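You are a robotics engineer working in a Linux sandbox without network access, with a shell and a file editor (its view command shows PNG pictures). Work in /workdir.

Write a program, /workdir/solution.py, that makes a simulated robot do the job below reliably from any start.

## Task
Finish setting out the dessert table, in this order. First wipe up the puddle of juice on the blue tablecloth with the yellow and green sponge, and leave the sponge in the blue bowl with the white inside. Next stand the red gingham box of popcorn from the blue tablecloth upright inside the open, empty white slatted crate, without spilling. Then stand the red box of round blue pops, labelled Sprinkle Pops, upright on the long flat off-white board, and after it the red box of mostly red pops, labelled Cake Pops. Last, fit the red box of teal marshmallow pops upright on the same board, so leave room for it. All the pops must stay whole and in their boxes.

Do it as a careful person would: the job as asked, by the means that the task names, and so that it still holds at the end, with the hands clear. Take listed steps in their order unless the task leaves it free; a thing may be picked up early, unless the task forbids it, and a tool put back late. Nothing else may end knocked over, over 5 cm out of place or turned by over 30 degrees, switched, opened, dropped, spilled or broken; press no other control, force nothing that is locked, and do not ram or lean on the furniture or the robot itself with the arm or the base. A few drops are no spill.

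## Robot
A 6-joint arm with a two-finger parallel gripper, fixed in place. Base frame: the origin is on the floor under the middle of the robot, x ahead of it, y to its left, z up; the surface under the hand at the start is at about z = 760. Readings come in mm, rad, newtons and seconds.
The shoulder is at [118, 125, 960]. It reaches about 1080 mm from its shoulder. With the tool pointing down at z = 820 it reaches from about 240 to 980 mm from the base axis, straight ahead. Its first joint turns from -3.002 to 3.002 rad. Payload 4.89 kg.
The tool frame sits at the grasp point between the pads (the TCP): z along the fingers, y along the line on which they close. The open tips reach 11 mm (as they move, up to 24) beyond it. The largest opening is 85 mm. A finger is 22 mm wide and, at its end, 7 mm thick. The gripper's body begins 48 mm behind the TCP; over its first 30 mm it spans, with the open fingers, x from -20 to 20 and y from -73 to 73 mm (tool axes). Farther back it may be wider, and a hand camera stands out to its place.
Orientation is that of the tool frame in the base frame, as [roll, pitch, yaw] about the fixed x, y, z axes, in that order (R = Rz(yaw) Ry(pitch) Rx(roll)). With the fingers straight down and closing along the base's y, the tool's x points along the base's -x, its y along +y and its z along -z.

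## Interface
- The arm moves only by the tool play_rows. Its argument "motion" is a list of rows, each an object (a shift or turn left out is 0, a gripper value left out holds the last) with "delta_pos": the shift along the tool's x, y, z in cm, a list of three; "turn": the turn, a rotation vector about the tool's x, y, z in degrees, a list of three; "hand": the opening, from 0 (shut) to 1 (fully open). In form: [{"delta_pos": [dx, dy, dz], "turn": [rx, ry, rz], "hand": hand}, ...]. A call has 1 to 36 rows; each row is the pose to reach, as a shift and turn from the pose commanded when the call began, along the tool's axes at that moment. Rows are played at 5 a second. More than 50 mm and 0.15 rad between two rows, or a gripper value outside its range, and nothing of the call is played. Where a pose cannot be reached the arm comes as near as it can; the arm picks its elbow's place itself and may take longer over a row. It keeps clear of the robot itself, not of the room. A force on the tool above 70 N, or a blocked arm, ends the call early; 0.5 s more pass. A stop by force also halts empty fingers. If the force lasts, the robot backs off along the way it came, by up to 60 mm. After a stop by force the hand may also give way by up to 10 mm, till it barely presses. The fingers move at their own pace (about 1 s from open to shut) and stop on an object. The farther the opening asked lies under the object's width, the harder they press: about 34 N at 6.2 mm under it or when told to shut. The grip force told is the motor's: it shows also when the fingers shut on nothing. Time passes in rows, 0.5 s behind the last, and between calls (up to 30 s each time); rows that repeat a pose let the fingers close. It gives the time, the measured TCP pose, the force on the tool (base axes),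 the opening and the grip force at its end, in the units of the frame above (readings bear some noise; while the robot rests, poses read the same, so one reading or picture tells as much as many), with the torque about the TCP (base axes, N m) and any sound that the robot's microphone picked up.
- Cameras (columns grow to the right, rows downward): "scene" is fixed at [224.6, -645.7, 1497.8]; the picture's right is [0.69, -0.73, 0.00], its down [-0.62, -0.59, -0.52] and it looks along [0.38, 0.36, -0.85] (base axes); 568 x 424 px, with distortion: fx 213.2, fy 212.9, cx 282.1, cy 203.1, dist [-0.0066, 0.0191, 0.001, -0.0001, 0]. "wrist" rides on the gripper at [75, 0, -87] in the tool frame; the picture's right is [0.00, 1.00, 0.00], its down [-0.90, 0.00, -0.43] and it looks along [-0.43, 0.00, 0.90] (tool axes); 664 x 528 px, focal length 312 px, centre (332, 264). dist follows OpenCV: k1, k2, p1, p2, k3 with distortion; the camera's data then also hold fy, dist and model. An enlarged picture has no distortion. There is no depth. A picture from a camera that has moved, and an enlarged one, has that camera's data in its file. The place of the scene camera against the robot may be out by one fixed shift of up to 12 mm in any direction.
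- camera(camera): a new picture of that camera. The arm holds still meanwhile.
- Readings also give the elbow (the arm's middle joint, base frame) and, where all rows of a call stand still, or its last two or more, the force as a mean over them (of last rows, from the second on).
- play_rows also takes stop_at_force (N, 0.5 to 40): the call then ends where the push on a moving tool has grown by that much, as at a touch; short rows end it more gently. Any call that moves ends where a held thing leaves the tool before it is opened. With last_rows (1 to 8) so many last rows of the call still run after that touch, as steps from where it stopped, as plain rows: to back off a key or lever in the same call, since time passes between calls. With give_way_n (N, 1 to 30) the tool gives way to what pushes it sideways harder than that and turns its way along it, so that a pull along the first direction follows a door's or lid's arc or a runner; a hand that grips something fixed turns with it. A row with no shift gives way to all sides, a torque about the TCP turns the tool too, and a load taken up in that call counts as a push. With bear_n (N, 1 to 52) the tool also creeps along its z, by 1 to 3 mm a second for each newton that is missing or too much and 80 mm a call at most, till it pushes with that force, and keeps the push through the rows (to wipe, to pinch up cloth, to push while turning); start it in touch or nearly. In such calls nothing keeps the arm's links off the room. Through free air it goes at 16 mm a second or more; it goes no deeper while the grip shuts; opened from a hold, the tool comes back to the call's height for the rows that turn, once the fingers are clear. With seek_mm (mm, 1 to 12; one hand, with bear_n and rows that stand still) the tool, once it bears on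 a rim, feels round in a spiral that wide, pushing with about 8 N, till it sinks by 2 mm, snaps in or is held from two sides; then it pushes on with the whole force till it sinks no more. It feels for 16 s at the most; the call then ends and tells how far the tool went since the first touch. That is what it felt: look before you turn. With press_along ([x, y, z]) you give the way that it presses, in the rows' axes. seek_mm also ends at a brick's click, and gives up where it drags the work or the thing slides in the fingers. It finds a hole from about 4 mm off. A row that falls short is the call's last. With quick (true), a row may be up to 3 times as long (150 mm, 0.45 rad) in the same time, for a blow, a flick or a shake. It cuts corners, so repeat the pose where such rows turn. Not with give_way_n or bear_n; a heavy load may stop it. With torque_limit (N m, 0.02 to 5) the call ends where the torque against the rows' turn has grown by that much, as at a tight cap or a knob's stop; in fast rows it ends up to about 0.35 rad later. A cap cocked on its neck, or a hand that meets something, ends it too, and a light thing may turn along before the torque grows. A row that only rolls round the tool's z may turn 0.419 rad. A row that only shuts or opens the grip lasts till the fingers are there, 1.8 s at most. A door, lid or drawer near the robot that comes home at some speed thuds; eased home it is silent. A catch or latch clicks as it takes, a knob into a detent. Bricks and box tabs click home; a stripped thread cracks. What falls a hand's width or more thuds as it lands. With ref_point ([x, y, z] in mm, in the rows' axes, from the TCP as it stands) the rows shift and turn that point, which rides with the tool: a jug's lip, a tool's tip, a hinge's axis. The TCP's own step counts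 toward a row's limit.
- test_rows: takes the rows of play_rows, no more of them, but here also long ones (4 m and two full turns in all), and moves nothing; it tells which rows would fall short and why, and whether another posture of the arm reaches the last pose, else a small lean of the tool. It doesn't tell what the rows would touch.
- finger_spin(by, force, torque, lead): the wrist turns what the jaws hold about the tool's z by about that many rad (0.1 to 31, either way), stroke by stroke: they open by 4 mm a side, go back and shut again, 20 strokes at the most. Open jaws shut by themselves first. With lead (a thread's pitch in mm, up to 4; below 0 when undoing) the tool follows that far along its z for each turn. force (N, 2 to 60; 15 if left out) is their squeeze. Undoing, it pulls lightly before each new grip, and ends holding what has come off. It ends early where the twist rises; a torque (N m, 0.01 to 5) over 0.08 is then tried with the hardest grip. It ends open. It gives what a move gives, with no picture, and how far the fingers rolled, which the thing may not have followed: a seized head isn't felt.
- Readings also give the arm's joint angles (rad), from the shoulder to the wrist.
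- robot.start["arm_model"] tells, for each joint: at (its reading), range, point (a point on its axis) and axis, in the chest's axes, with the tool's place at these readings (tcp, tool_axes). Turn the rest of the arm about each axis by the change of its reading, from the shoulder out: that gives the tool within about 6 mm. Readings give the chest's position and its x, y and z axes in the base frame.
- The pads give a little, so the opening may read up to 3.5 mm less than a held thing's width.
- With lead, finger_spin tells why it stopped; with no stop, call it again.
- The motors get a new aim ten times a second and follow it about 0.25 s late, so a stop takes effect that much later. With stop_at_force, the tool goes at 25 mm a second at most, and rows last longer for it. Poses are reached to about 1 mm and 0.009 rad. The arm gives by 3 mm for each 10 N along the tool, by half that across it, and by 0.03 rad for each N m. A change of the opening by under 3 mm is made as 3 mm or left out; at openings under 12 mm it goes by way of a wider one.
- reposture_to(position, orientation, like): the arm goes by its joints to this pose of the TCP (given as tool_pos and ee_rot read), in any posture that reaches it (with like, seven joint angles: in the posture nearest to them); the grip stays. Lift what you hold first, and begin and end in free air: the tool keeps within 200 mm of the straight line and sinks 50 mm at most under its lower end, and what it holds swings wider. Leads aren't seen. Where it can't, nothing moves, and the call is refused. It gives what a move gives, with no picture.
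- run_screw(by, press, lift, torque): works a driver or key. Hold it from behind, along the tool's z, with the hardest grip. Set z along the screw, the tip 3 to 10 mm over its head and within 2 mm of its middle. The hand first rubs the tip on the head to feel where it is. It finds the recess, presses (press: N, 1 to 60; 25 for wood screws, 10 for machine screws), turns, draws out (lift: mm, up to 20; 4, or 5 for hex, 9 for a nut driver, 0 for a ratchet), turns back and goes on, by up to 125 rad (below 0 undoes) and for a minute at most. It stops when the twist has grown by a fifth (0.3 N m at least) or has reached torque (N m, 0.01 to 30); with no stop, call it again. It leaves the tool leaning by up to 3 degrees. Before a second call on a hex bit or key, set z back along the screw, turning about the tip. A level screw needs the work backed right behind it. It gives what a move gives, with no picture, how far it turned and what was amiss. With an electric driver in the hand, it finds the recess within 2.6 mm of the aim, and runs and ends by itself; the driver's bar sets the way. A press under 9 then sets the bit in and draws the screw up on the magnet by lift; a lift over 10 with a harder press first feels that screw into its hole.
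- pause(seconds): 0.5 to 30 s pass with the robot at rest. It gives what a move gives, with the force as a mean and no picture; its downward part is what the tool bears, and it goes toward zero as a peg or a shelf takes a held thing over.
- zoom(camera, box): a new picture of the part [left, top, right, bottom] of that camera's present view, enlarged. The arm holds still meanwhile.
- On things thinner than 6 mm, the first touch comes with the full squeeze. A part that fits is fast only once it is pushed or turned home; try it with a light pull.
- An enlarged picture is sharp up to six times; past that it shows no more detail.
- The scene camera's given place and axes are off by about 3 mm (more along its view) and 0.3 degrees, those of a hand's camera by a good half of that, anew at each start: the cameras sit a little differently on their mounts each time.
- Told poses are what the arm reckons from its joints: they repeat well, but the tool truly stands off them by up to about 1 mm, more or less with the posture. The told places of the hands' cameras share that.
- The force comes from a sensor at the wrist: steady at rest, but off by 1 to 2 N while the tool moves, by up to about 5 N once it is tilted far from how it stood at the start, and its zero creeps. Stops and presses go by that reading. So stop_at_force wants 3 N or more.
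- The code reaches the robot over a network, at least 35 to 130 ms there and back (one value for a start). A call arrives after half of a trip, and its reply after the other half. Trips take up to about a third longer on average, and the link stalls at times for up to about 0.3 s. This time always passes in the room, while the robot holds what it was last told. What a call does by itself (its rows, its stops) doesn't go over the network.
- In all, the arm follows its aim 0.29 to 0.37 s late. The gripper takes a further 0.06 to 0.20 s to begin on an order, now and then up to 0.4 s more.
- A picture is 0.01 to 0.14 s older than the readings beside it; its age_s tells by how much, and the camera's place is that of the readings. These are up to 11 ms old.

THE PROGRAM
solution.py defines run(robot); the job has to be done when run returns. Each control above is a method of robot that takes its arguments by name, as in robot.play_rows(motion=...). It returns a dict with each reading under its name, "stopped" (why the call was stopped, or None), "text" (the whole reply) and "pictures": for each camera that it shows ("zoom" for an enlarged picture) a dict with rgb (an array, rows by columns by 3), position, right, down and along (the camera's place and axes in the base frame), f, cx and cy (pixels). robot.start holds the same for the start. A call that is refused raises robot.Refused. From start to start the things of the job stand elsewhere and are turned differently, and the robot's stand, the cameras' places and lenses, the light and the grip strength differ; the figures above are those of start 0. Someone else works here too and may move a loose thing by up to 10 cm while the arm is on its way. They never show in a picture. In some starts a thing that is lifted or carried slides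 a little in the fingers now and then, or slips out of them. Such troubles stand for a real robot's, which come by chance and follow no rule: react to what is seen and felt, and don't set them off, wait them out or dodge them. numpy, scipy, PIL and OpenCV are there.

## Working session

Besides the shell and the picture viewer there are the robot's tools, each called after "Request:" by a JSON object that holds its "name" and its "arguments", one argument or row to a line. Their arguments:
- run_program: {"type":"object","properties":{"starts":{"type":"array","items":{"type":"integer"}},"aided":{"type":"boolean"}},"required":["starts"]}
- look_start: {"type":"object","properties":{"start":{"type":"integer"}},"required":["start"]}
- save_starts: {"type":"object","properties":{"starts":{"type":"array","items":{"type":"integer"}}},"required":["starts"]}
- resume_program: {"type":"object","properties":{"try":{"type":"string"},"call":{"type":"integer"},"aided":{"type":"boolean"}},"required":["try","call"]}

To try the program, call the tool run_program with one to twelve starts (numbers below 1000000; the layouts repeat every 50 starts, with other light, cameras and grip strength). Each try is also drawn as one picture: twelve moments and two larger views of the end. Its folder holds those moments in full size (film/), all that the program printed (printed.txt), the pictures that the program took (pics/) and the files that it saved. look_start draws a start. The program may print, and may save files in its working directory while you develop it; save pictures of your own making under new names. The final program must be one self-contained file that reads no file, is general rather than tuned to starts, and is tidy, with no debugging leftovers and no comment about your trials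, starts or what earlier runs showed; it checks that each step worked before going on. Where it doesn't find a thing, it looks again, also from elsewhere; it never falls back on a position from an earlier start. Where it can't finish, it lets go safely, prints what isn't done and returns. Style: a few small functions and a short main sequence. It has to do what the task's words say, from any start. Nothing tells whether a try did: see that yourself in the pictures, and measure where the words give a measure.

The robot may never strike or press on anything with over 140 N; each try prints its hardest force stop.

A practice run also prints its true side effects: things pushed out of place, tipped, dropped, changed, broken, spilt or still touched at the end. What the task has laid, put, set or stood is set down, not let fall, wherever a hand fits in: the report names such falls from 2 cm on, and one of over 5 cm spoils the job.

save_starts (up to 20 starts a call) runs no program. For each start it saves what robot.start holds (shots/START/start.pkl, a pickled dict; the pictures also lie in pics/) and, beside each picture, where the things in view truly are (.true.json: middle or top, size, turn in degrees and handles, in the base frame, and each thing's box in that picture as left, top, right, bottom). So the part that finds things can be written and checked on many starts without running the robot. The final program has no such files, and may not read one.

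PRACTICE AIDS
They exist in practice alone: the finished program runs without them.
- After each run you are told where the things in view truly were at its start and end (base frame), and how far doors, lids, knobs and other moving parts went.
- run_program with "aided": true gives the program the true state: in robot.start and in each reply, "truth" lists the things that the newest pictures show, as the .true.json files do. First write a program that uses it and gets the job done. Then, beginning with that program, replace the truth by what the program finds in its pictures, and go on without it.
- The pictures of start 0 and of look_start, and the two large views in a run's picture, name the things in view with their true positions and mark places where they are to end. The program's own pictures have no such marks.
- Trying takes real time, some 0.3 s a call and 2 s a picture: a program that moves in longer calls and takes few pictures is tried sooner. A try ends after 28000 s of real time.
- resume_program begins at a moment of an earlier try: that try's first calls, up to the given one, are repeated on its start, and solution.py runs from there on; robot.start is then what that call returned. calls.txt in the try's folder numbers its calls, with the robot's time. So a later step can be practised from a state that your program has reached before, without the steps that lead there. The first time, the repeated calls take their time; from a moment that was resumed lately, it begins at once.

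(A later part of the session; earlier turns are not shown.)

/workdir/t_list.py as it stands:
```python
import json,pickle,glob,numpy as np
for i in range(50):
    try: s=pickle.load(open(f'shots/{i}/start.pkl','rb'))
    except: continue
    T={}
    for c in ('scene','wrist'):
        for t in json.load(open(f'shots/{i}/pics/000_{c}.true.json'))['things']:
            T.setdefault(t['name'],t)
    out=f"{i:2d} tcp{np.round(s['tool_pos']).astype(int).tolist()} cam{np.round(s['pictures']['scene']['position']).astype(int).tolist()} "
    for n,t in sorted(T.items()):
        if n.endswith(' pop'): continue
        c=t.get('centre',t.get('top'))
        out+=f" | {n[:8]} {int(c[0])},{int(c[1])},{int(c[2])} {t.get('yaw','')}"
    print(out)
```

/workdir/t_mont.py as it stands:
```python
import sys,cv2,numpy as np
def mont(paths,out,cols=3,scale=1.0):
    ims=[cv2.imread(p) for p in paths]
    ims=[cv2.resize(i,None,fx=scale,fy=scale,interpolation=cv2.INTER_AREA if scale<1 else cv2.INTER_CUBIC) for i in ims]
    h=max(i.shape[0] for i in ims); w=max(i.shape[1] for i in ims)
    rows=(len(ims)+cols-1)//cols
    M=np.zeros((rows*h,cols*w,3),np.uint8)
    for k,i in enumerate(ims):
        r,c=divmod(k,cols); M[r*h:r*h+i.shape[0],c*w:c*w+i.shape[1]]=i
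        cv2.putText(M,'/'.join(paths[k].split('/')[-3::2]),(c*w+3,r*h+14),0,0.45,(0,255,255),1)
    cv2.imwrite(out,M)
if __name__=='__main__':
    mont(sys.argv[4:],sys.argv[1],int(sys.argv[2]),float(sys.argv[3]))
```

View /workdir/v/a.png

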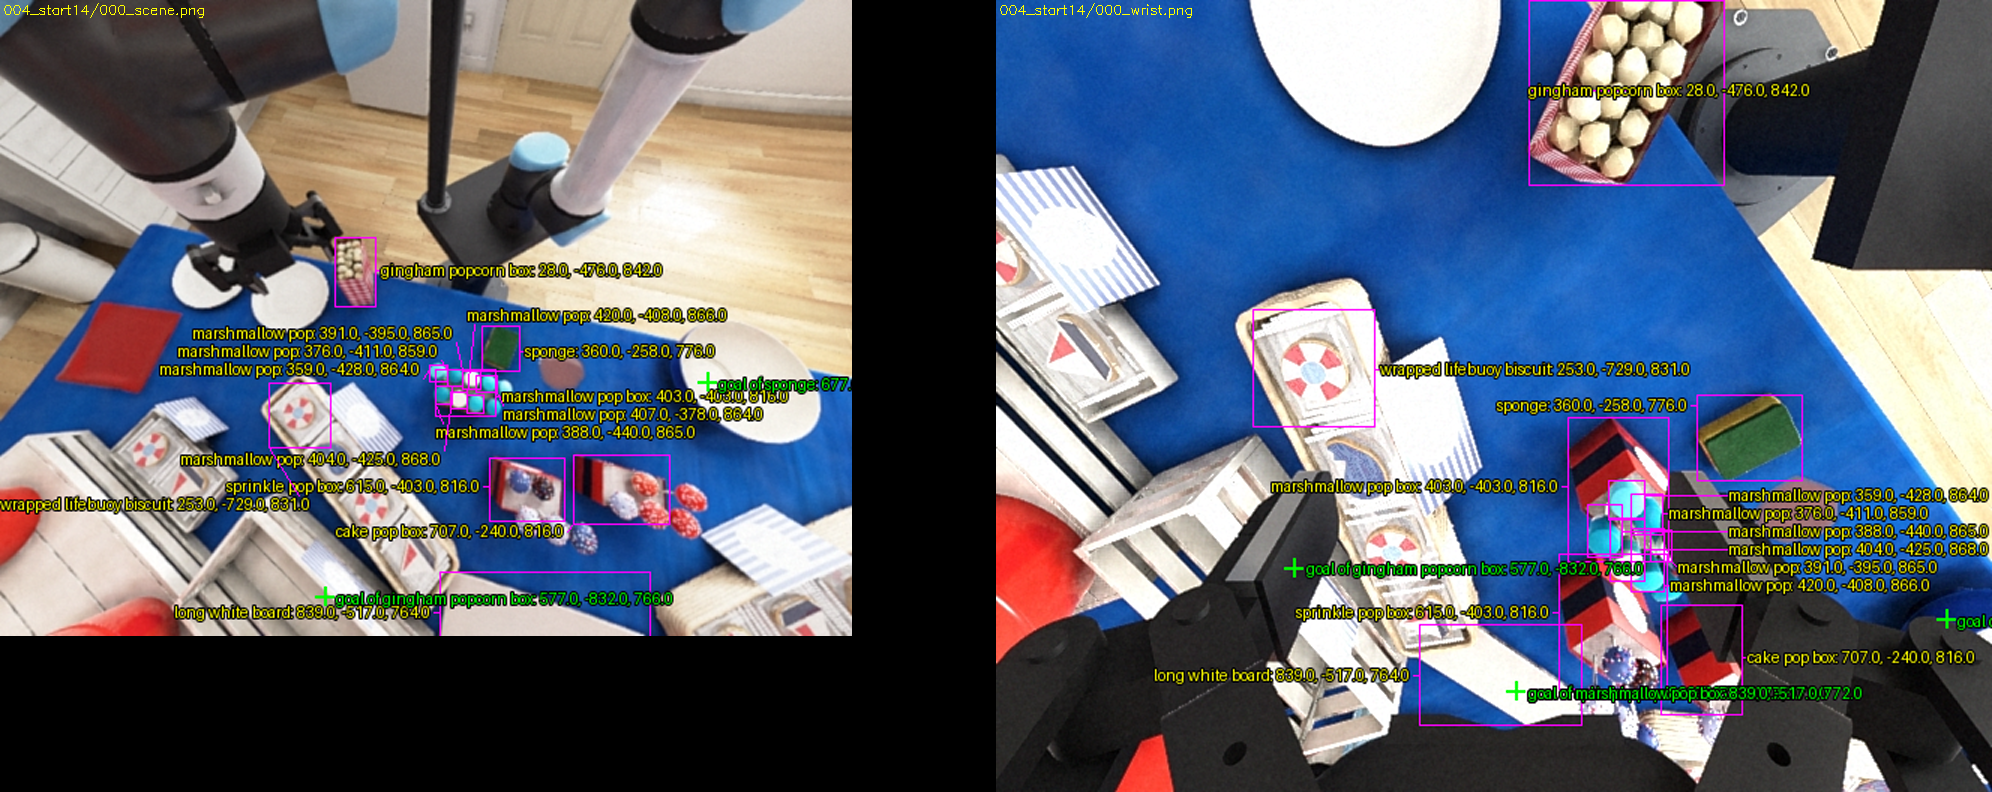

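```bash
cd /workdir; cat > solution.py <<'E'
import numpy as np, os, pickle, time
from scipy.spatial.transform import Rotation as Rot, Slerp
def pose(r): return np.array(r['tool_pos'],float), Rot.from_euler('xyz',r['ee_rot']).as_matrix()
def toolR(az,tilt):
    # fingers lean by tilt (deg) towards azimuth az; camera on the near/under side
    return Rot.from_euler('z',az,degrees=True).as_matrix()@Rot.from_euler('y',-tilt,degrees=True).as_matrix()@np.diag([-1.,1,-1])
class A:
    def __init__(s,robot): s.robot=robot; s.r=robot.start
    def go(s,p,R,hand=None,step=40,**kw):
        p0,R0=pose(s.r); d=R0.T@(np.array(p)-p0); w=Rot.from_matrix(R0.T@R).as_rotvec()
        n=int(max(1,np.ceil(np.linalg.norm(d)/step),np.ceil(np.linalg.norm(w)/0.12)))
        rows=[dict(delta_pos=(d*k/n/10).tolist(),turn=np.degrees(w*k/n).tolist()) for k in range(1,n+1)]
        if hand is not None:
            for x in rows: x['hand']=hand
        s.r=s.robot.play_rows(motion=rows,**kw)
        print('go',np.round(p),'->',s.r['tool_pos'],s.r['ee_rot'],s.r['stopped'],s.r['joint angles'], list(s.r.get('pictures',{})))
        return s.r
def run(robot):
    print(os.getcwd(),os.listdir('.'), os.path.exists('/workdir/t_list.py'))
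    a=A(robot)
    def W(u,v,z): return np.array([(u+v)/2**.5,(v-u)/2**.5,z])
    a.go(W(450,200,1250),toolR(-45,0)); print(a.r['text']); print(a.r.keys())
    r=robot.camera(camera='wrist'); print(r['text'],r.keys())
    z=robot.zoom(camera='wrist',box=[166,100,498,364]); print({k:(v if k!='rgb' else v.shape) for k,v in z['pictures']['zoom'].items()})
    z=robot.zoom(camera='wrist',box=[0,0,664,200]); print({k:(v if k!='rgb' else v.shape) for k,v in z['pictures']['zoom'].items()})
    z=robot.zoom(camera='scene',box=[120,0,260,140]); print({k:(v if k!='rgb' else v.shape) for k,v in z['pictures']['zoom'].items()})
    a.go(W(780,250,1200),toolR(-45,0)); robot.camera(camera='wrist')
    a.go(W(780,-150,1200),toolR(-45,0)); robot.camera(camera='wrist')
    robot.camera(camera='scene')
    a.go(W(450,-150,1200),toolR(-45,-10)); robot.camera(camera='wrist')
    a.go(W(480,200,1050),toolR(-45,15)); robot.camera(camera='wrist')
    a.go(W(520,200,1000),toolR(-45,30)); robot.camera(camera='wrist')
    robot.zoom(camera='wrist',box=[166,100,498,364])
    robot.camera(camera='scene')
    print(a.r['time'])
E
```

```text
(no output)
```

Request:
{"name": "run_program", "arguments": {
  "starts": [0],
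  "aided": true
}}

```text
start 0: the program ran to its end; ended at 17 s after 18 calls; force stops 0; side effects: sponge was laid on the spill, not wiped over it; picture: runs/005_start0/film.png
truly, at the start (base frame, mm): sponge middle [208.0, -293.0, 776.0]; gingham popcorn box middle [46.0, -457.0, 842.0], turned -52.0 degrees; right popcorn crate top [577.0, -832.0, 766.0], turned -157.0 degrees; sprinkle pop box middle [615.0, -403.0, 816.0], turned -135.0 degrees; long white board middle [839.0, -517.0, 764.0], turned -135.0 degrees; cake pop box middle [707.0, -240.0, 816.0], turned -135.0 degrees; marshmallow pop box middle [403.0, -403.0, 816.0], turned -135.0 degrees; red cake pop middle [730.0, -197.0, 861.0], turned -136.0 degrees; red cake pop middle [700.0, -227.0, 855.0], turned -135.0 degrees; red cake pop middle [722.0, -249.0, 864.0], turned -135.0 degrees; blue sprinkle cake pop middle [697.0, -274.0, 863.0], turned -136.0 degrees; marshmallow pop middle [425.0, -362.0, 859.0], turned -136.0 degrees; red cake pop middle [747.0, -224.0, 862.0], turned -134.0 degrees; marshmallow pop middle [407.0, -378.0, 864.0], turned -135.0 degrees; marshmallow pop middle [436.0, -392.0, 862.0], turned -134.0 degrees; marshmallow pop middle [391.0, -395.0, 865.0], turned -135.0 degrees
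truly, at the end (base frame, mm): sponge middle [208.0, -293.0, 776.0]; gingham popcorn box middle [46.0, -457.0, 842.0], turned -52.0 degrees; right popcorn crate top [577.0, -832.0, 766.0], turned -157.0 degrees; sprinkle pop box middle [615.0, -403.0, 816.0], turned -135.0 degrees; long white board middle [839.0, -517.0, 764.0], turned -135.0 degrees; cake pop box middle [707.0, -240.0, 816.0], turned -135.0 degrees; marshmallow pop box middle [403.0, -403.0, 816.0], turned -135.0 degrees; marshmallow pop middle [425.0, -362.0, 859.0], turned -136.0 degrees; marshmallow pop middle [436.0, -392.0, 862.0], turned -134.0 degrees; marshmallow pop middle [407.0, -378.0, 864.0], turned -135.0 degrees; chocolate cake pop middle [609.0, -389.0, 860.0], turned -135.0 degrees; blue sprinkle cake pop middle [697.0, -274.0, 863.0], turned -136.0 degrees; red cake pop middle [700.0, -227.0, 855.0], turned -135.0 degrees; marshmallow pop middle [420.0, -408.0, 866.0], turned -135.0 degrees; blue sprinkle cake pop middle [585.0, -413.0, 864.0], turned -134.0 degrees; marshmallow pop middle [391.0, -395.0, 865.0], turned -135.0 degrees
truly, parts that move: right medium pinwheel vanes turns from 0 (shut) to 360 (open) degrees: 0 at the start, 0 to 0 on the way, 0 at the end
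/workdir/runs/005_start0 ['.link', 'solution.py', 'printed.txt', 'pics'] True
go [ 460. -177. 1250.] -> [459.0, -177.1, 1250.1] [-3.138, 0.002, 2.354] None [-0.728, -0.143, 0.0, 1.426, 1.285, 1.574, 0.061] []
time: 2.0
tool_pos: [459.0, -177.1, 1250.1]
ee_rot: [-3.138, 0.002, 2.354]
ft_force: [0.4, 0.5, -0.2]
torque: [-0.08, 0.07, 0.0]
gripper_width: 85.3
gripper_force: 0.0
joint angles: [-0.728, -0.143, 0.0, 1.426, 1.285, 1.574, 0.061]
elbow: [20.2, 45.3, 1380.9]
joints allow a turn about the tool's z of: [2.967, -2.967]
chest position: [-0.1, -0.0, 959.9]
chest axes: [[1.0, -0.0001, 0.0], [0.0001, 1.0, 0.0001], [0.0, -0.0001, 1.0]]
dict_keys(['stopped', 'text', 'time', 'tool_pos', 'ee_rot', 'ft_force', 'torque', 'gripper_width', 'gripper_force', 'joint angles', 'elbow', "joints allow a turn about the tool's z of", 'chest position', 'chest axes', 'truth', 'pictures'])
taken dict_keys(['stopped', 'text', 'taken', 'truth', 'pictures'])
{'position': array([ 407.3, -123. , 1336.8]), 'right': array([ 0.7076,  0.7066, -0.0043]), 'down': array([ 0.639 , -0.6375,  0.4305]), 'along': array([ 0.3015, -0.3073, -0.9026]), 'f': 623.9, 'cx': 332.0, 'cy': 328.0, 'age_s': 0.022, 'rgb': (528, 664, 3)}
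{'position': array([ 407.4, -123. , 1336.7]), 'right': array([ 0.7075,  0.7067, -0.0045]), 'down': array([ 0.6392, -0.6372,  0.4305]), 'along': array([ 0.3014, -0.3074, -0.9026]), 'f': 311.9, 'cx': 332.0, 'cy': 264.0, 'age_s': 0.045, 'rgb': (528, 664, 3)}
{'position': array([ 224.6, -645.7, 1497.8]), 'right': array([ 0.6881, -0.7256,  0.    ]), 'down': array([-0.6182, -0.5862, -0.5236]), 'along': array([ 0.38  ,  0.3603, -0.8519]), 'f': 646.7, 'cx': 562.0, 'cy': 612.6, 'age_s': 0.015, 'rgb': (421, 568, 3)}
go [ 728. -375. 1200.] -> [729.8, -373.7, 1198.3] [3.14, 0.0, 2.356] None [-0.684, 0.836, 0.0, 0.215, 1.049, 1.569, 0.101] []
go [ 445. -658. 1200.] -> [447.1, -658.0, 1199.7] [3.14, -0.002, 2.356] None [-1.216, 0.815, 0.0, 0.25, 1.061, 1.569, -0.431] []
go [ 212. -424. 1200.] -> [210.7, -425.3, 1200.7] [3.14, -0.171, 2.358] None [-1.473, -0.035, 0.0, 1.433, 1.264, 1.677, -0.681] []
go [ 481. -198. 1050.] -> [479.7, -196.9, 1049.2] [3.14, 0.255, 2.356] None [-0.724, -0.206, 0.0, 2.08, 2.129, 1.585, 0.059] []
go [ 509. -226. 1000.] -> [509.5, -226.9, 1000.1] [-3.137, 0.524, 2.36] None [-0.719, -0.098, 0.0, 2.274, 2.698, 1.607, 0.056] []
16.6
```

```bash
cd /workdir; ls runs/005_start0 runs/005_start0/pics; cat runs/005_start0/calls.txt | cut -c1-200
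```

```text
runs/005_start0:
calls.txt
film
film.png
pics
printed.txt
solution.py

runs/005_start0/pics:
000_scene.json
000_scene.png
000_wrist.json
000_wrist.png
002_wrist.json
002_wrist.png
003_zoom.json
003_zoom.png
004_zoom.json
004_zoom.png
005_zoom.json
005_zoom.png
008_wrist.json
008_wrist.png
010_wrist.json
010_wrist.png
011_scene.json
011_scene.png
013_wrist.json
013_wrist.png
016_wrist.json
016_wrist.png
018_wrist.json
018_wrist.png
019_zoom.json
019_zoom.png
020_scene.json
020_scene.png
1 2.0 s play_rows
2 2.1 s camera
3 2.2 s zoom
4 2.3 s zoom
5 2.4 s zoom
6 5.0 s play_rows
7 5.1 s camera
8 8.8 s play_rows
9 8.9 s camera
10 9.0 s camera
11 12.3 s play_rows
12 12.4 s camera
13 15.2 s play_rows
14 15.3 s camera
15 16.6 s play_rows
16 16.7 s camera
17 16.8 s zoom
18 16.9 s camera
```

```bash
cd /workdir; P=runs/005_start0/pics; python3 t_mont.py v/a.png 3 1 $P/002_wrist.png $P/008_wrist.png $P/010_wrist.png $P/013_wrist.png $P/016_wrist.png $P/018_wrist.png $P/019_zoom.png $P/011_scene.png $P/020_scene.png
```

```text
(no output)
```

View /workdir/v/a.png

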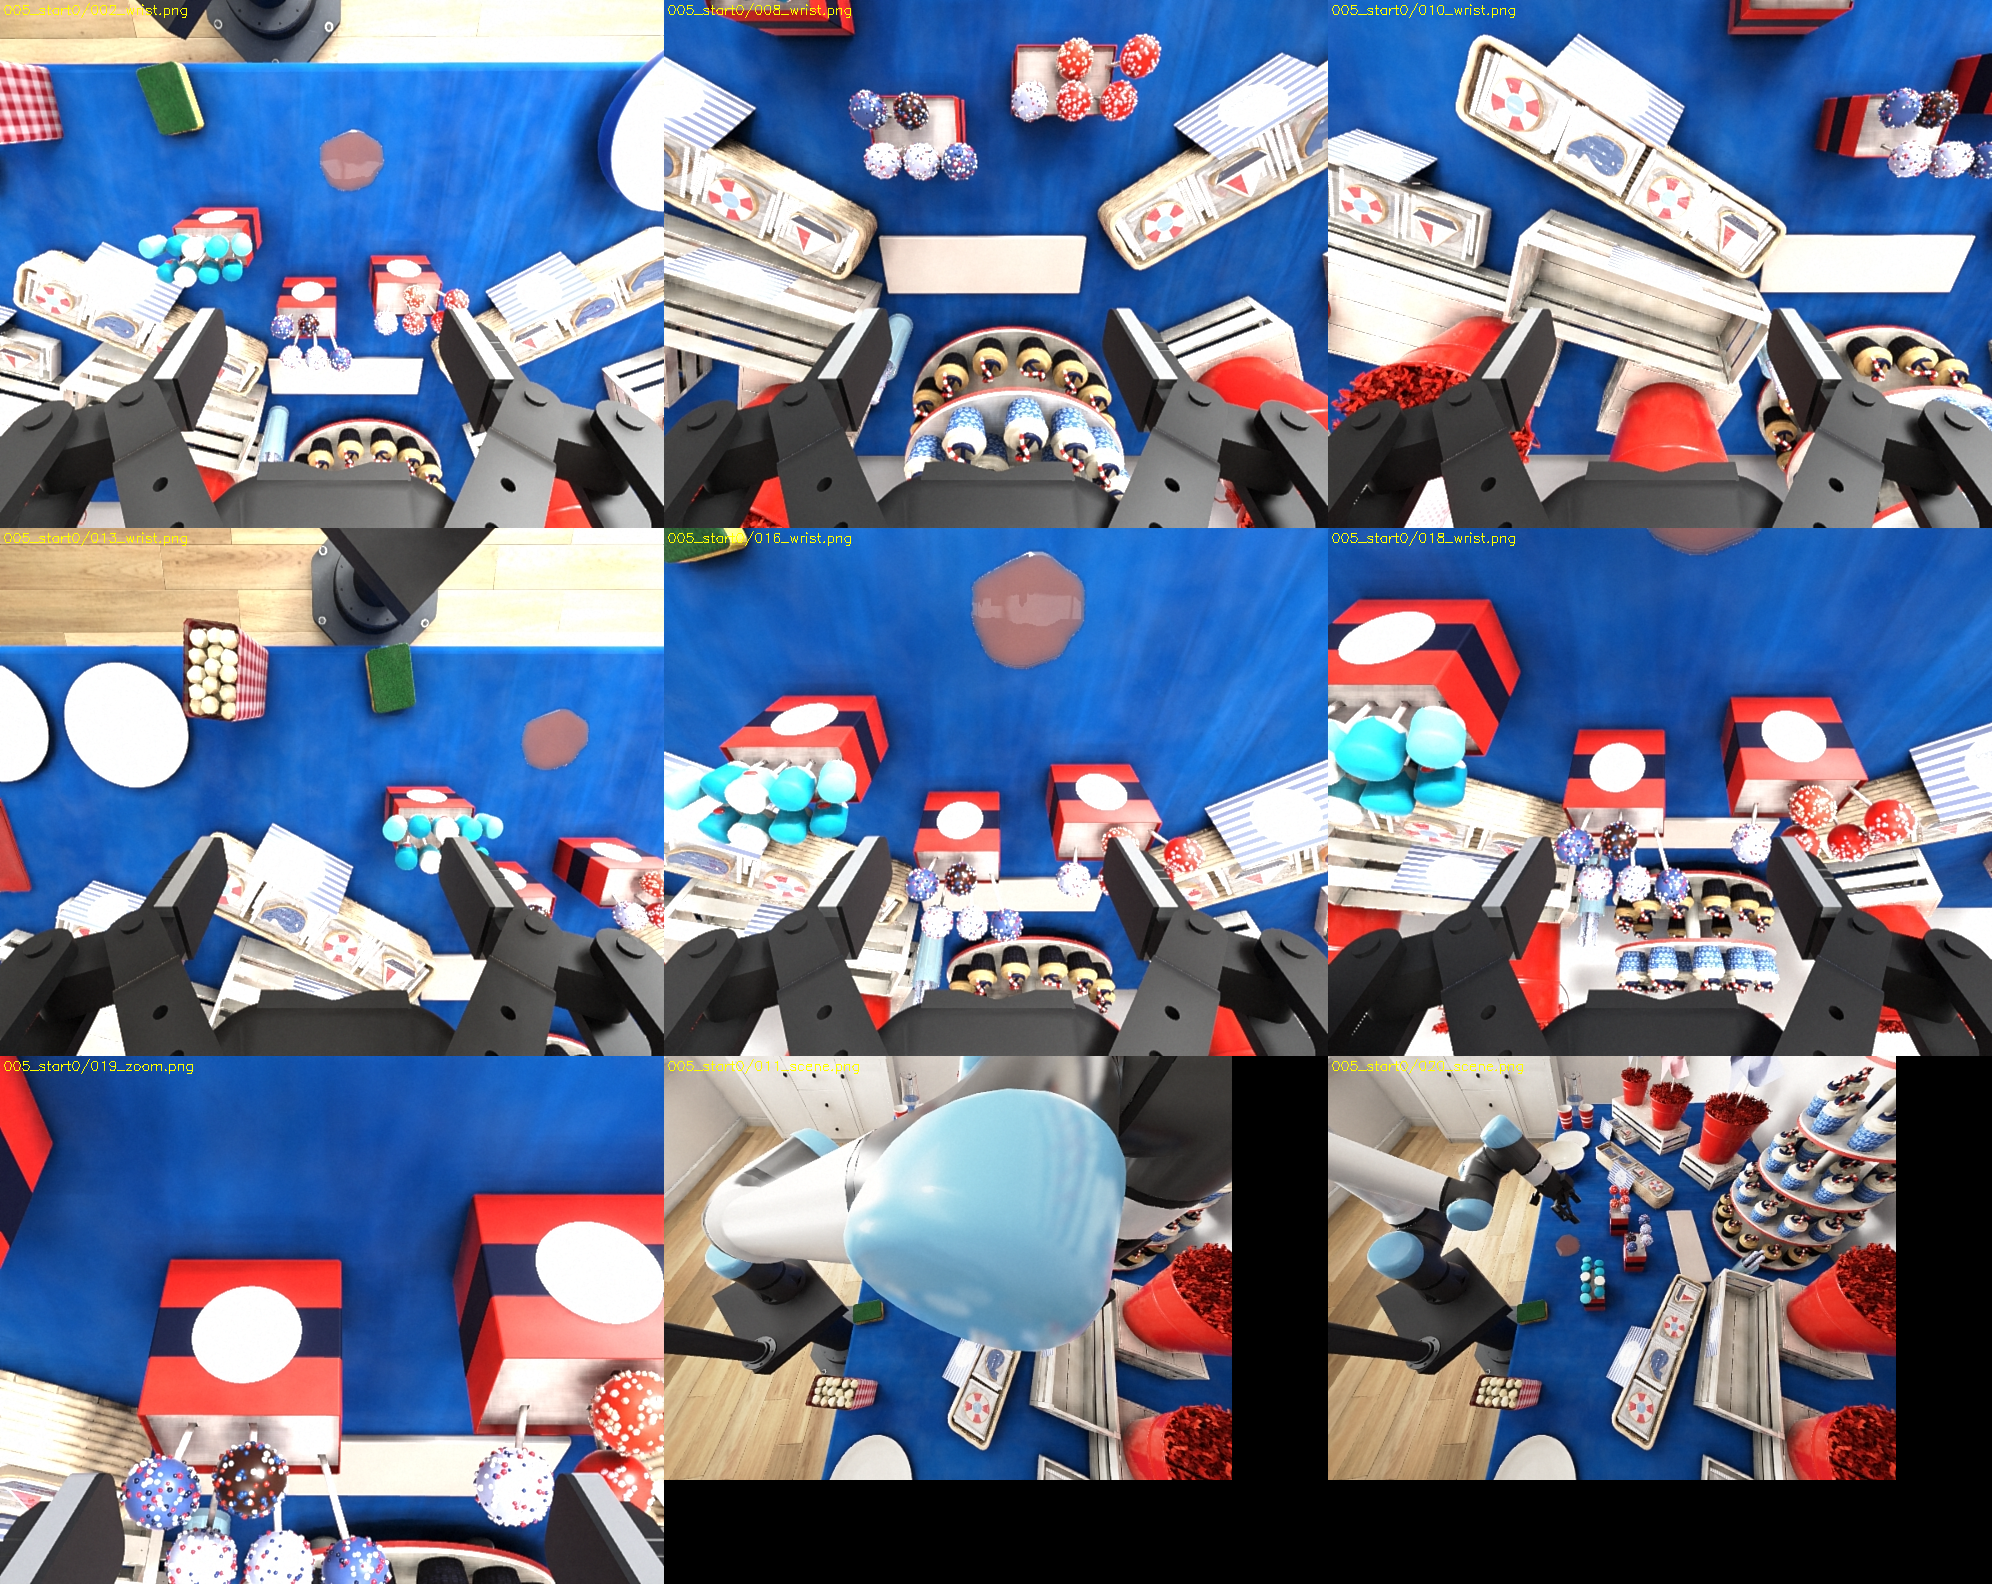

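View /workdir/runs/005_start0/film.png

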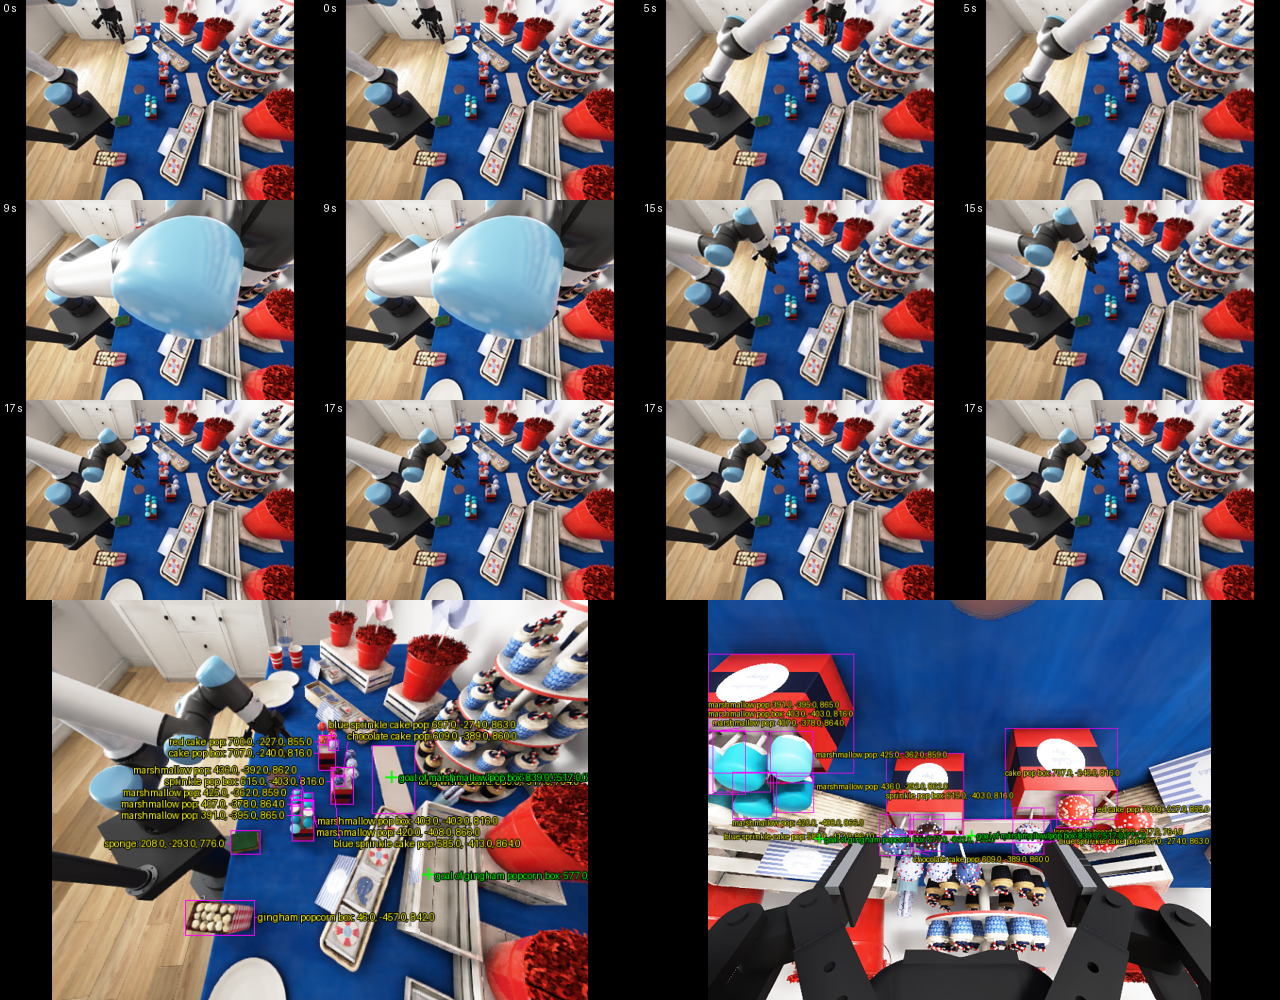

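```bash
cd /workdir; python3 - <<'E'
s=open('solution.py').read()
s=s[:s.index('def run')]+'''
def run(robot):
    a=A(robot)
    def W(u,v,z): return np.array([(u+v)/2**.5,(v-u)/2**.5,z])
    a.go(W(480,250,1200),toolR(-45,0))
    a.go(W(480,150,1200),toolR(-135,0))
    a.go(W(480,50,1250),toolR(-135,60)); robot.camera(camera='wrist')
    a.go(W(480,50,1250),toolR(-160,85)); robot.camera(camera='wrist')
    a.go(W(600,300,1100),toolR(-135,20)); robot.camera(camera='wrist')
    a.go(W(690,400,1080),toolR(-135,20)); robot.camera(camera='wrist')
    a.go(W(700,50,1080),toolR(-90,20)); robot.camera(camera='wrist')
    a.go(W(800,-120,1080),toolR(-67,10)); robot.camera(camera='wrist')
    a.go(W(920,-120,1050),toolR(-67,15)); robot.camera(camera='wrist')
    a.go(W(900,230,1050),toolR(-45,15)); robot.camera(camera='wrist')
    a.go(W(600,450,1150),toolR(-0,10)); robot.camera(camera='wrist')
'''
open('solution.py','w').write(s)
E
```

```text
(no output)
```

Request:
{"name": "run_program", "arguments": {
  "starts": [49],
  "aided": true
}}

```text
start 49: the program ran to its end; ended at 28 s after 20 calls; force stops 0; side effects: sponge was laid on the spill, not wiped over it; picture: runs/006_start49/film.png
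truly, at the start (base frame, mm): sponge middle [137.0, -366.0, 776.0]; gingham popcorn box middle [108.0, -542.0, 842.0], turned 87.0 degrees; sprinkle pop box middle [615.0, -403.0, 816.0], turned -135.0 degrees; long white board middle [839.0, -518.0, 764.0], turned -135.0 degrees; cake pop box middle [707.0, -240.0, 816.0], turned -135.0 degrees; marshmallow pop box middle [403.0, -403.0, 816.0], turned -135.0 degrees; marshmallow pop middle [420.0, -408.0, 866.0], turned -135.0 degrees; marshmallow pop middle [407.0, -378.0, 864.0], turned -135.0 degrees; marshmallow pop middle [404.0, -425.0, 868.0], turned -135.0 degrees; marshmallow pop middle [391.0, -395.0, 865.0], turned -135.0 degrees; marshmallow pop middle [436.0, -392.0, 862.0], turned -134.0 degrees; marshmallow pop middle [425.0, -362.0, 859.0], turned -136.0 degrees; marshmallow pop middle [388.0, -440.0, 865.0], turned -136.0 degrees; marshmallow pop middle [376.0, -411.0, 859.0], turned -134.0 degrees; marshmallow pop middle [358.0, -428.0, 864.0], turned -134.0 degrees; blue sprinkle cake pop middle [585.0, -413.0, 864.0], turned -134.0 degrees
truly, at the end (base frame, mm): sponge middle [137.0, -366.0, 776.0]; spare bowl top [743.0, 185.0, 768.0], turned 134.0 degrees; gingham popcorn box middle [108.0, -542.0, 842.0], turned 87.0 degrees; sprinkle pop box middle [615.0, -403.0, 816.0], turned -135.0 degrees; long white board middle [839.0, -518.0, 764.0], turned -135.0 degrees; cake pop box middle [707.0, -240.0, 816.0], turned -135.0 degrees; marshmallow pop box middle [403.0, -403.0, 816.0], turned -135.0 degrees; red cake pop middle [730.0, -198.0, 861.0], turned -136.0 degrees; red cake pop middle [747.0, -224.0, 862.0], turned -134.0 degrees; red cake pop middle [721.0, -250.0, 864.0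], turned -135.0 degrees; red cake pop middle [700.0, -227.0, 855.0], turned -135.0 degrees; blue sprinkle cake pop middle [697.0, -274.0, 863.0], turned -136.0 degrees; blue sprinkle cake pop middle [663.0, -388.0, 875.0], turned -134.0 degrees; blue sprinkle cake pop middle [642.0, -409.0, 874.0], turned -135.0 degrees; striped menu card middle [919.0, -62.0, 802.0], turned -100.0 degrees; chocolate cake pop middle [609.0, -390.0, 860.0], turned -135.0 degrees
go [ 516. -163. 1200.] -> [515.9, -161.9, 1199.5] [-3.14, -0.002, 2.358] None [-0.621, -0.052, 0.0, 1.477, 1.422, 1.573, 0.162] []
go [ 445. -233. 1200.] -> [445.8, -233.6, 1199.7] [-3.14, -0.002, 0.782] None [-0.846, -0.133, 0.0, 1.548, 1.412, 1.569, 1.513] []
go [ 375. -304. 1250.] -> [375.1, -303.8, 1250.6] [3.136, 1.049, 0.78] None [-0.6, -0.04, 0.0, 1.567, 1.22, 2.592, 1.93] []
go [ 375. -304. 1250.] -> [374.4, -304.8, 1250.4] [3.13, 1.48, 0.344] None [-0.62, 0.387, 0.0, 1.14, 0.115, 2.541, 3.011] []
go [ 636. -212. 1100.] -> [636.6, -212.5, 1099.3] [-3.14, 0.356, 0.782] None [-0.442, 0.361, 0.0, 1.257, 1.492, 1.904, 1.939] []
go [ 771. -205. 1080.] -> [770.5, -205.1, 1079.5] [3.141, 0.344, 0.78] None [-0.363, 0.728, 0.0, 0.73, 1.309, 1.881, 2.021] []
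go [ 530. -460. 1080.] -> [531.6, -460.9, 1080.8] [3.14, 0.351, 1.574] None [-0.901, 0.265, 0.0, 1.538, 2.082, 1.784, 0.637] []
go [ 481. -651. 1080.] -> [481.1, -651.0, 1079.4] [3.138, 0.171, 1.972] None [-1.171, 0.578, 0.0, 1.033, 1.78, 1.567, -0.002] []
go [ 566. -735. 1050.] -> [565.9, -735.0, 1049.6] [-3.136, 0.26, 1.974] None [-1.114, 0.902, 0.0, 0.578, 1.74, 1.59, 0.052] []
go [ 799. -474. 1050.] -> [798.6, -473.3, 1050.4] [-3.138, 0.26, 2.355] None [-0.717, 0.843, 0.0, 0.688, 1.791, 1.593, 0.068] []
go [ 742. -106. 1150.] -> [741.0, -106.9, 1149.2] [-3.14, 0.18, -3.14] None [-0.374, 0.34, 0.0, 1.204, 1.712, 1.506, -0.37] []
```

```bash
cd /workdir; P=$(ls -d runs/*|tail -1)/pics; python3 t_mont.py v/a.png 3 1 $(ls $P/*wrist.png | tail -9)
```

```text
(no output)
```

View /workdir/v/a.png

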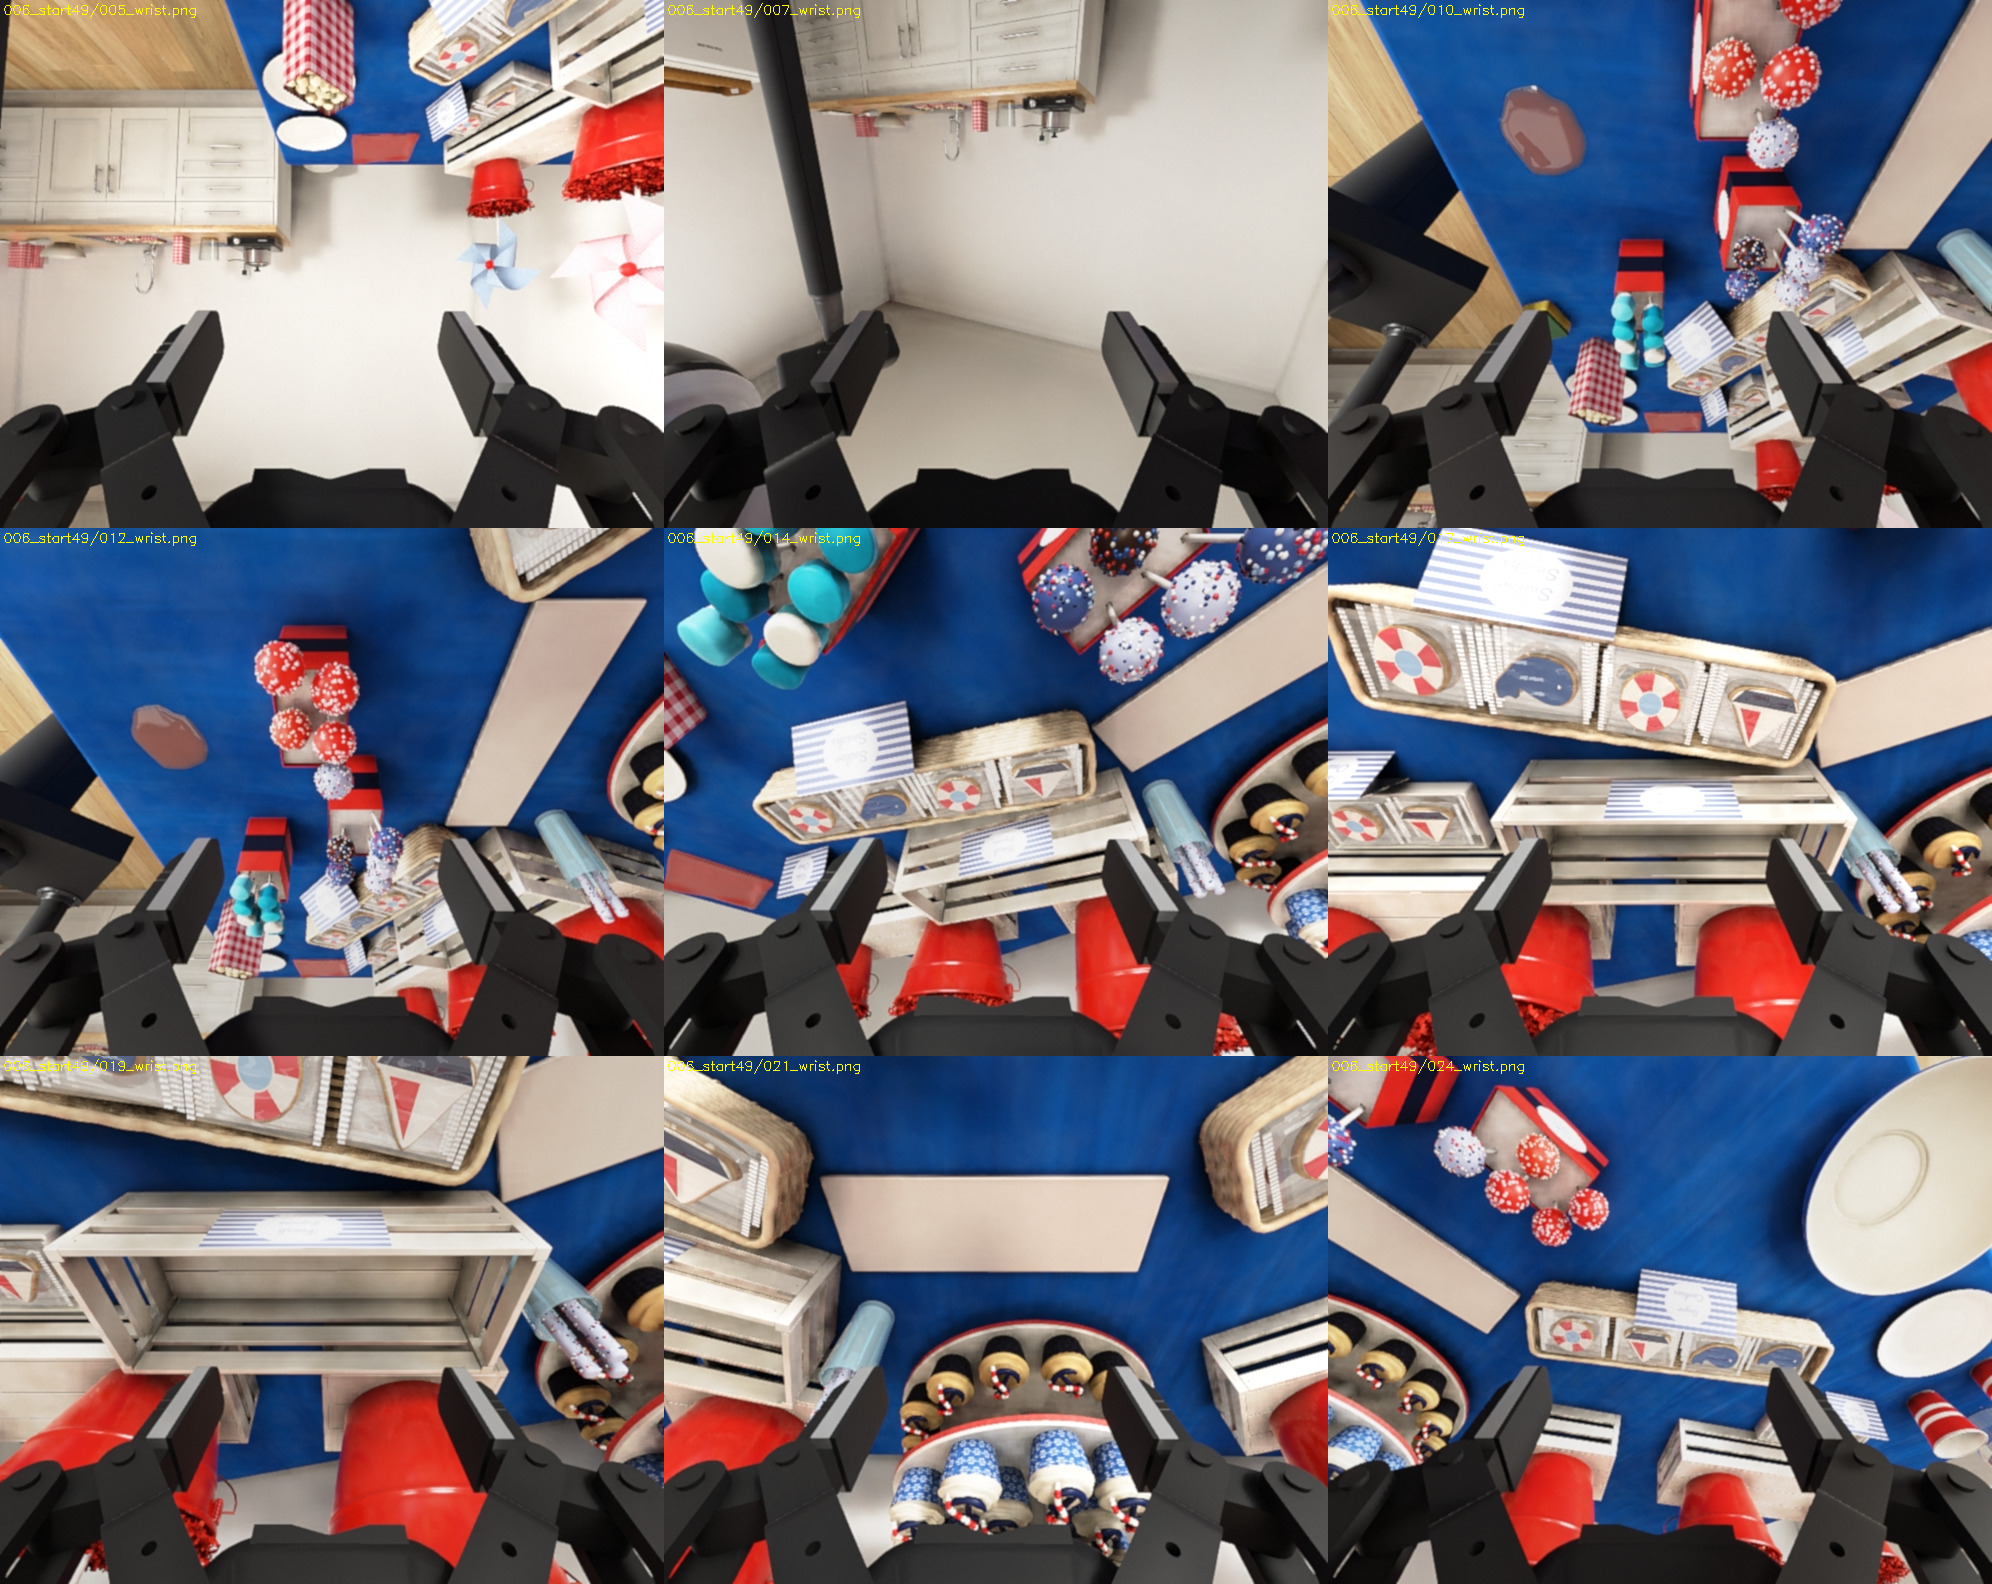

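```bash
cd /workdir; cat > tl.py <<'E'
import json,cv2,numpy as np,pickle
def load(p):
    p=p[:-4] if p.endswith('.png') else p
    d=json.load(open(p+'.json'))
    for k in('position','right','down','along'): d[k]=np.array(d[k],float)
    d['rgb']=cv2.imread(p+'.png')[:,:,::-1].copy(); return d
def ray(c,x,y):
    r=c['right']*(x-c['cx'])/c['f']+c['down']*(y-c['cy'])/c['f']+c['along']; return r/np.linalg.norm(r)
def onz(c,x,y,z):
    r=ray(c,x,y); return c['position']+r*(z-c['position'][2])/r[2]
def tri(*obs):
    A=np.zeros((3,3));b=np.zeros(3)
    for c,x,y in obs:
        r=ray(c,x,y);M=np.eye(3)-np.outer(r,r);A+=M;b+=M@c['position']
    return np.linalg.solve(A,b)
def uv(p): return np.round([(p[0]-p[1])/2**.5,(p[0]+p[1])/2**.5,p[2]],1)
def truth(i):
    T={}
    for c in ('scene','wrist'):
        for t in json.load(open(f'shots/{i}/pics/000_{c}.true.json'))['things']:
            T.setdefault(t['name'],t)
    return T
E
python3 - <<'E'
from tl import *
P='runs/006_start49/pics/'
a=load(P+'017_wrist');b=load(P+'019_wrist')
print('rim near L',uv(tri((a,1492-1328,822-528),(b,44,1247-1056))))
print('rim near R',uv(tri((a,1858-1328,817-528),(b,551,1247-1056))))
for z in (900,910,920):
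  print(z,[uv(onz(b,x,y-1056,z)) for x,y in[(44,1247),(551,1247),(502,1375),(122,1375)]])
print('foot',uv(onz(b,127,1192-1056,760)),uv(onz(b,497,1192-1056,760)))
# pops
pops={}
for i in range(50):
    T=truth(i)
    for c in ('scene','wrist'):
        for t in json.load(open(f'shots/{i}/pics/000_{c}.true.json'))['things']:
            if t['name'].endswith(' pop'):
                best=min((n for n in T if n.endswith('pop box')),key=lambda n:np.linalg.norm(np.array(T[n]['centre'])-t['centre']))
                B=T[best];yaw=np.radians(B['yaw']+180);d=np.array(t['centre'])-B['centre']
                v=d[0]*np.cos(yaw)+d[1]*np.sin(yaw);u=d[0]*np.sin(yaw)-d[1]*np.cos(yaw)
                for k in pops:
                    if k[0]==best and abs(k[1]-u)<4 and abs(k[2]-v)<4: pops[k]['n']+=1;break
                else: pops[(best,round(u),round(v))]=dict(t,n=1)
for k in sorted(pops): t=pops[k];print(k,t['name'],t['centre'][2],t['size'],t['tilt'],t['foot_top_z'],t['n'])
E
```

```text
rim near L [ 852.8 -332.8  896.7]
rim near R [1003.6   33.6  888.1]
900 [array([ 852. , -326.8,  900. ]), array([994.2,  26.9, 900. ]), array([1137.1,  -14.3,  900. ]), array([ 987.7, -388.2,  900. ])]
910 [array([ 851. , -315.4,  910. ]), array([986.6,  21.7, 910. ]), array([1122.8,  -17.5,  910. ]), array([ 980.4, -373.9,  910. ])]
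920 [array([ 850., -304.,  920.]), array([979. ,  16.5, 920. ]), array([1108.5,  -20.7,  920. ]), array([ 973.1, -359.7,  920. ])]
foot [ 852.9 -338.2  760. ] [1005.7   41.   760. ]
('cake pop box', -14, 4) red cake pop 855.0 [38.0, 38.0, 110.0] 7 [797.0, 912.0] 38
('cake pop box', -14, 47) red cake pop 861.0 [38.0, 38.0, 137.0] 28 [790.0, 932.0] 34
('cake pop box', 17, -31) blue sprinkle cake pop 863.0 [38.0, 38.0, 131.0] 15 [794.0, 933.0] 34
('cake pop box', 17, 4) red cake pop 864.0 [38.0, 38.0, 128.0] 7 [797.0, 930.0] 34
('cake pop box', 17, 40) red cake pop 862.0 [38.0, 38.0, 131.0] 18 [792.0, 932.0] 28
('marshmallow pop box', -15, 21) marshmallow pop 864.0 [28.0, 28.0, 130.0] 10 [797.0, 932.0] 78
('marshmallow pop box', -14, -49) marshmallow pop 864.0 [28.0, 28.0, 136.0] 21 [794.0, 933.0] 48
('marshmallow pop box', -14, -25) marshmallow pop 859.0 [28.0, 28.0, 121.0] 13 [796.0, 922.0] 56
('marshmallow pop box', -14, -3) marshmallow pop 865.0 [28.0, 28.0, 131.0] 6 [798.0, 932.0] 68
('marshmallow pop box', -13, 45) marshmallow pop 859.0 [28.0, 28.0, 125.0] 20 [794.0, 923.0] 76
('marshmallow pop box', 15, -37) marshmallow pop 865.0 [28.0, 28.0, 136.0] 16 [795.0, 935.0] 52
('marshmallow pop box', 16, -16) marshmallow pop 868.0 [28.0, 28.0, 137.0] 8 [797.0, 939.0] 56
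('marshmallow pop box', 16, 8) marshmallow pop 866.0 [28.0, 28.0, 132.0] 7 [798.0, 933.0] 64
('marshmallow pop box', 16, 31) marshmallow pop 862.0 [28.0, 28.0, 128.0] 15 [795.0, 928.0] 66
('sprinkle pop box', -15, -28) blue sprinkle cake pop 864.0 [38.0, 38.0, 131.0] 13 [794.0, 933.0] 30
('sprinkle pop box', -14, 6) chocolate cake pop 860.0 [38.0, 38.0, 120.0] 6 [797.0, 922.0] 28
('sprinkle pop box', 23, -17) blue sprinkle cake pop 873.0 [38.0, 38.0, 148.0] 10 [795.0, 951.0] 2
('sprinkle pop box', 23, 15) blue sprinkle cake pop 874.0 [38.0, 38.0, 150.0] 10 [796.0, 952.0] 6
('sprinkle pop box', 23, 45) blue sprinkle cake pop 875.0 [38.0, 38.0, 157.0] 17 [792.0, 958.0] 14
```

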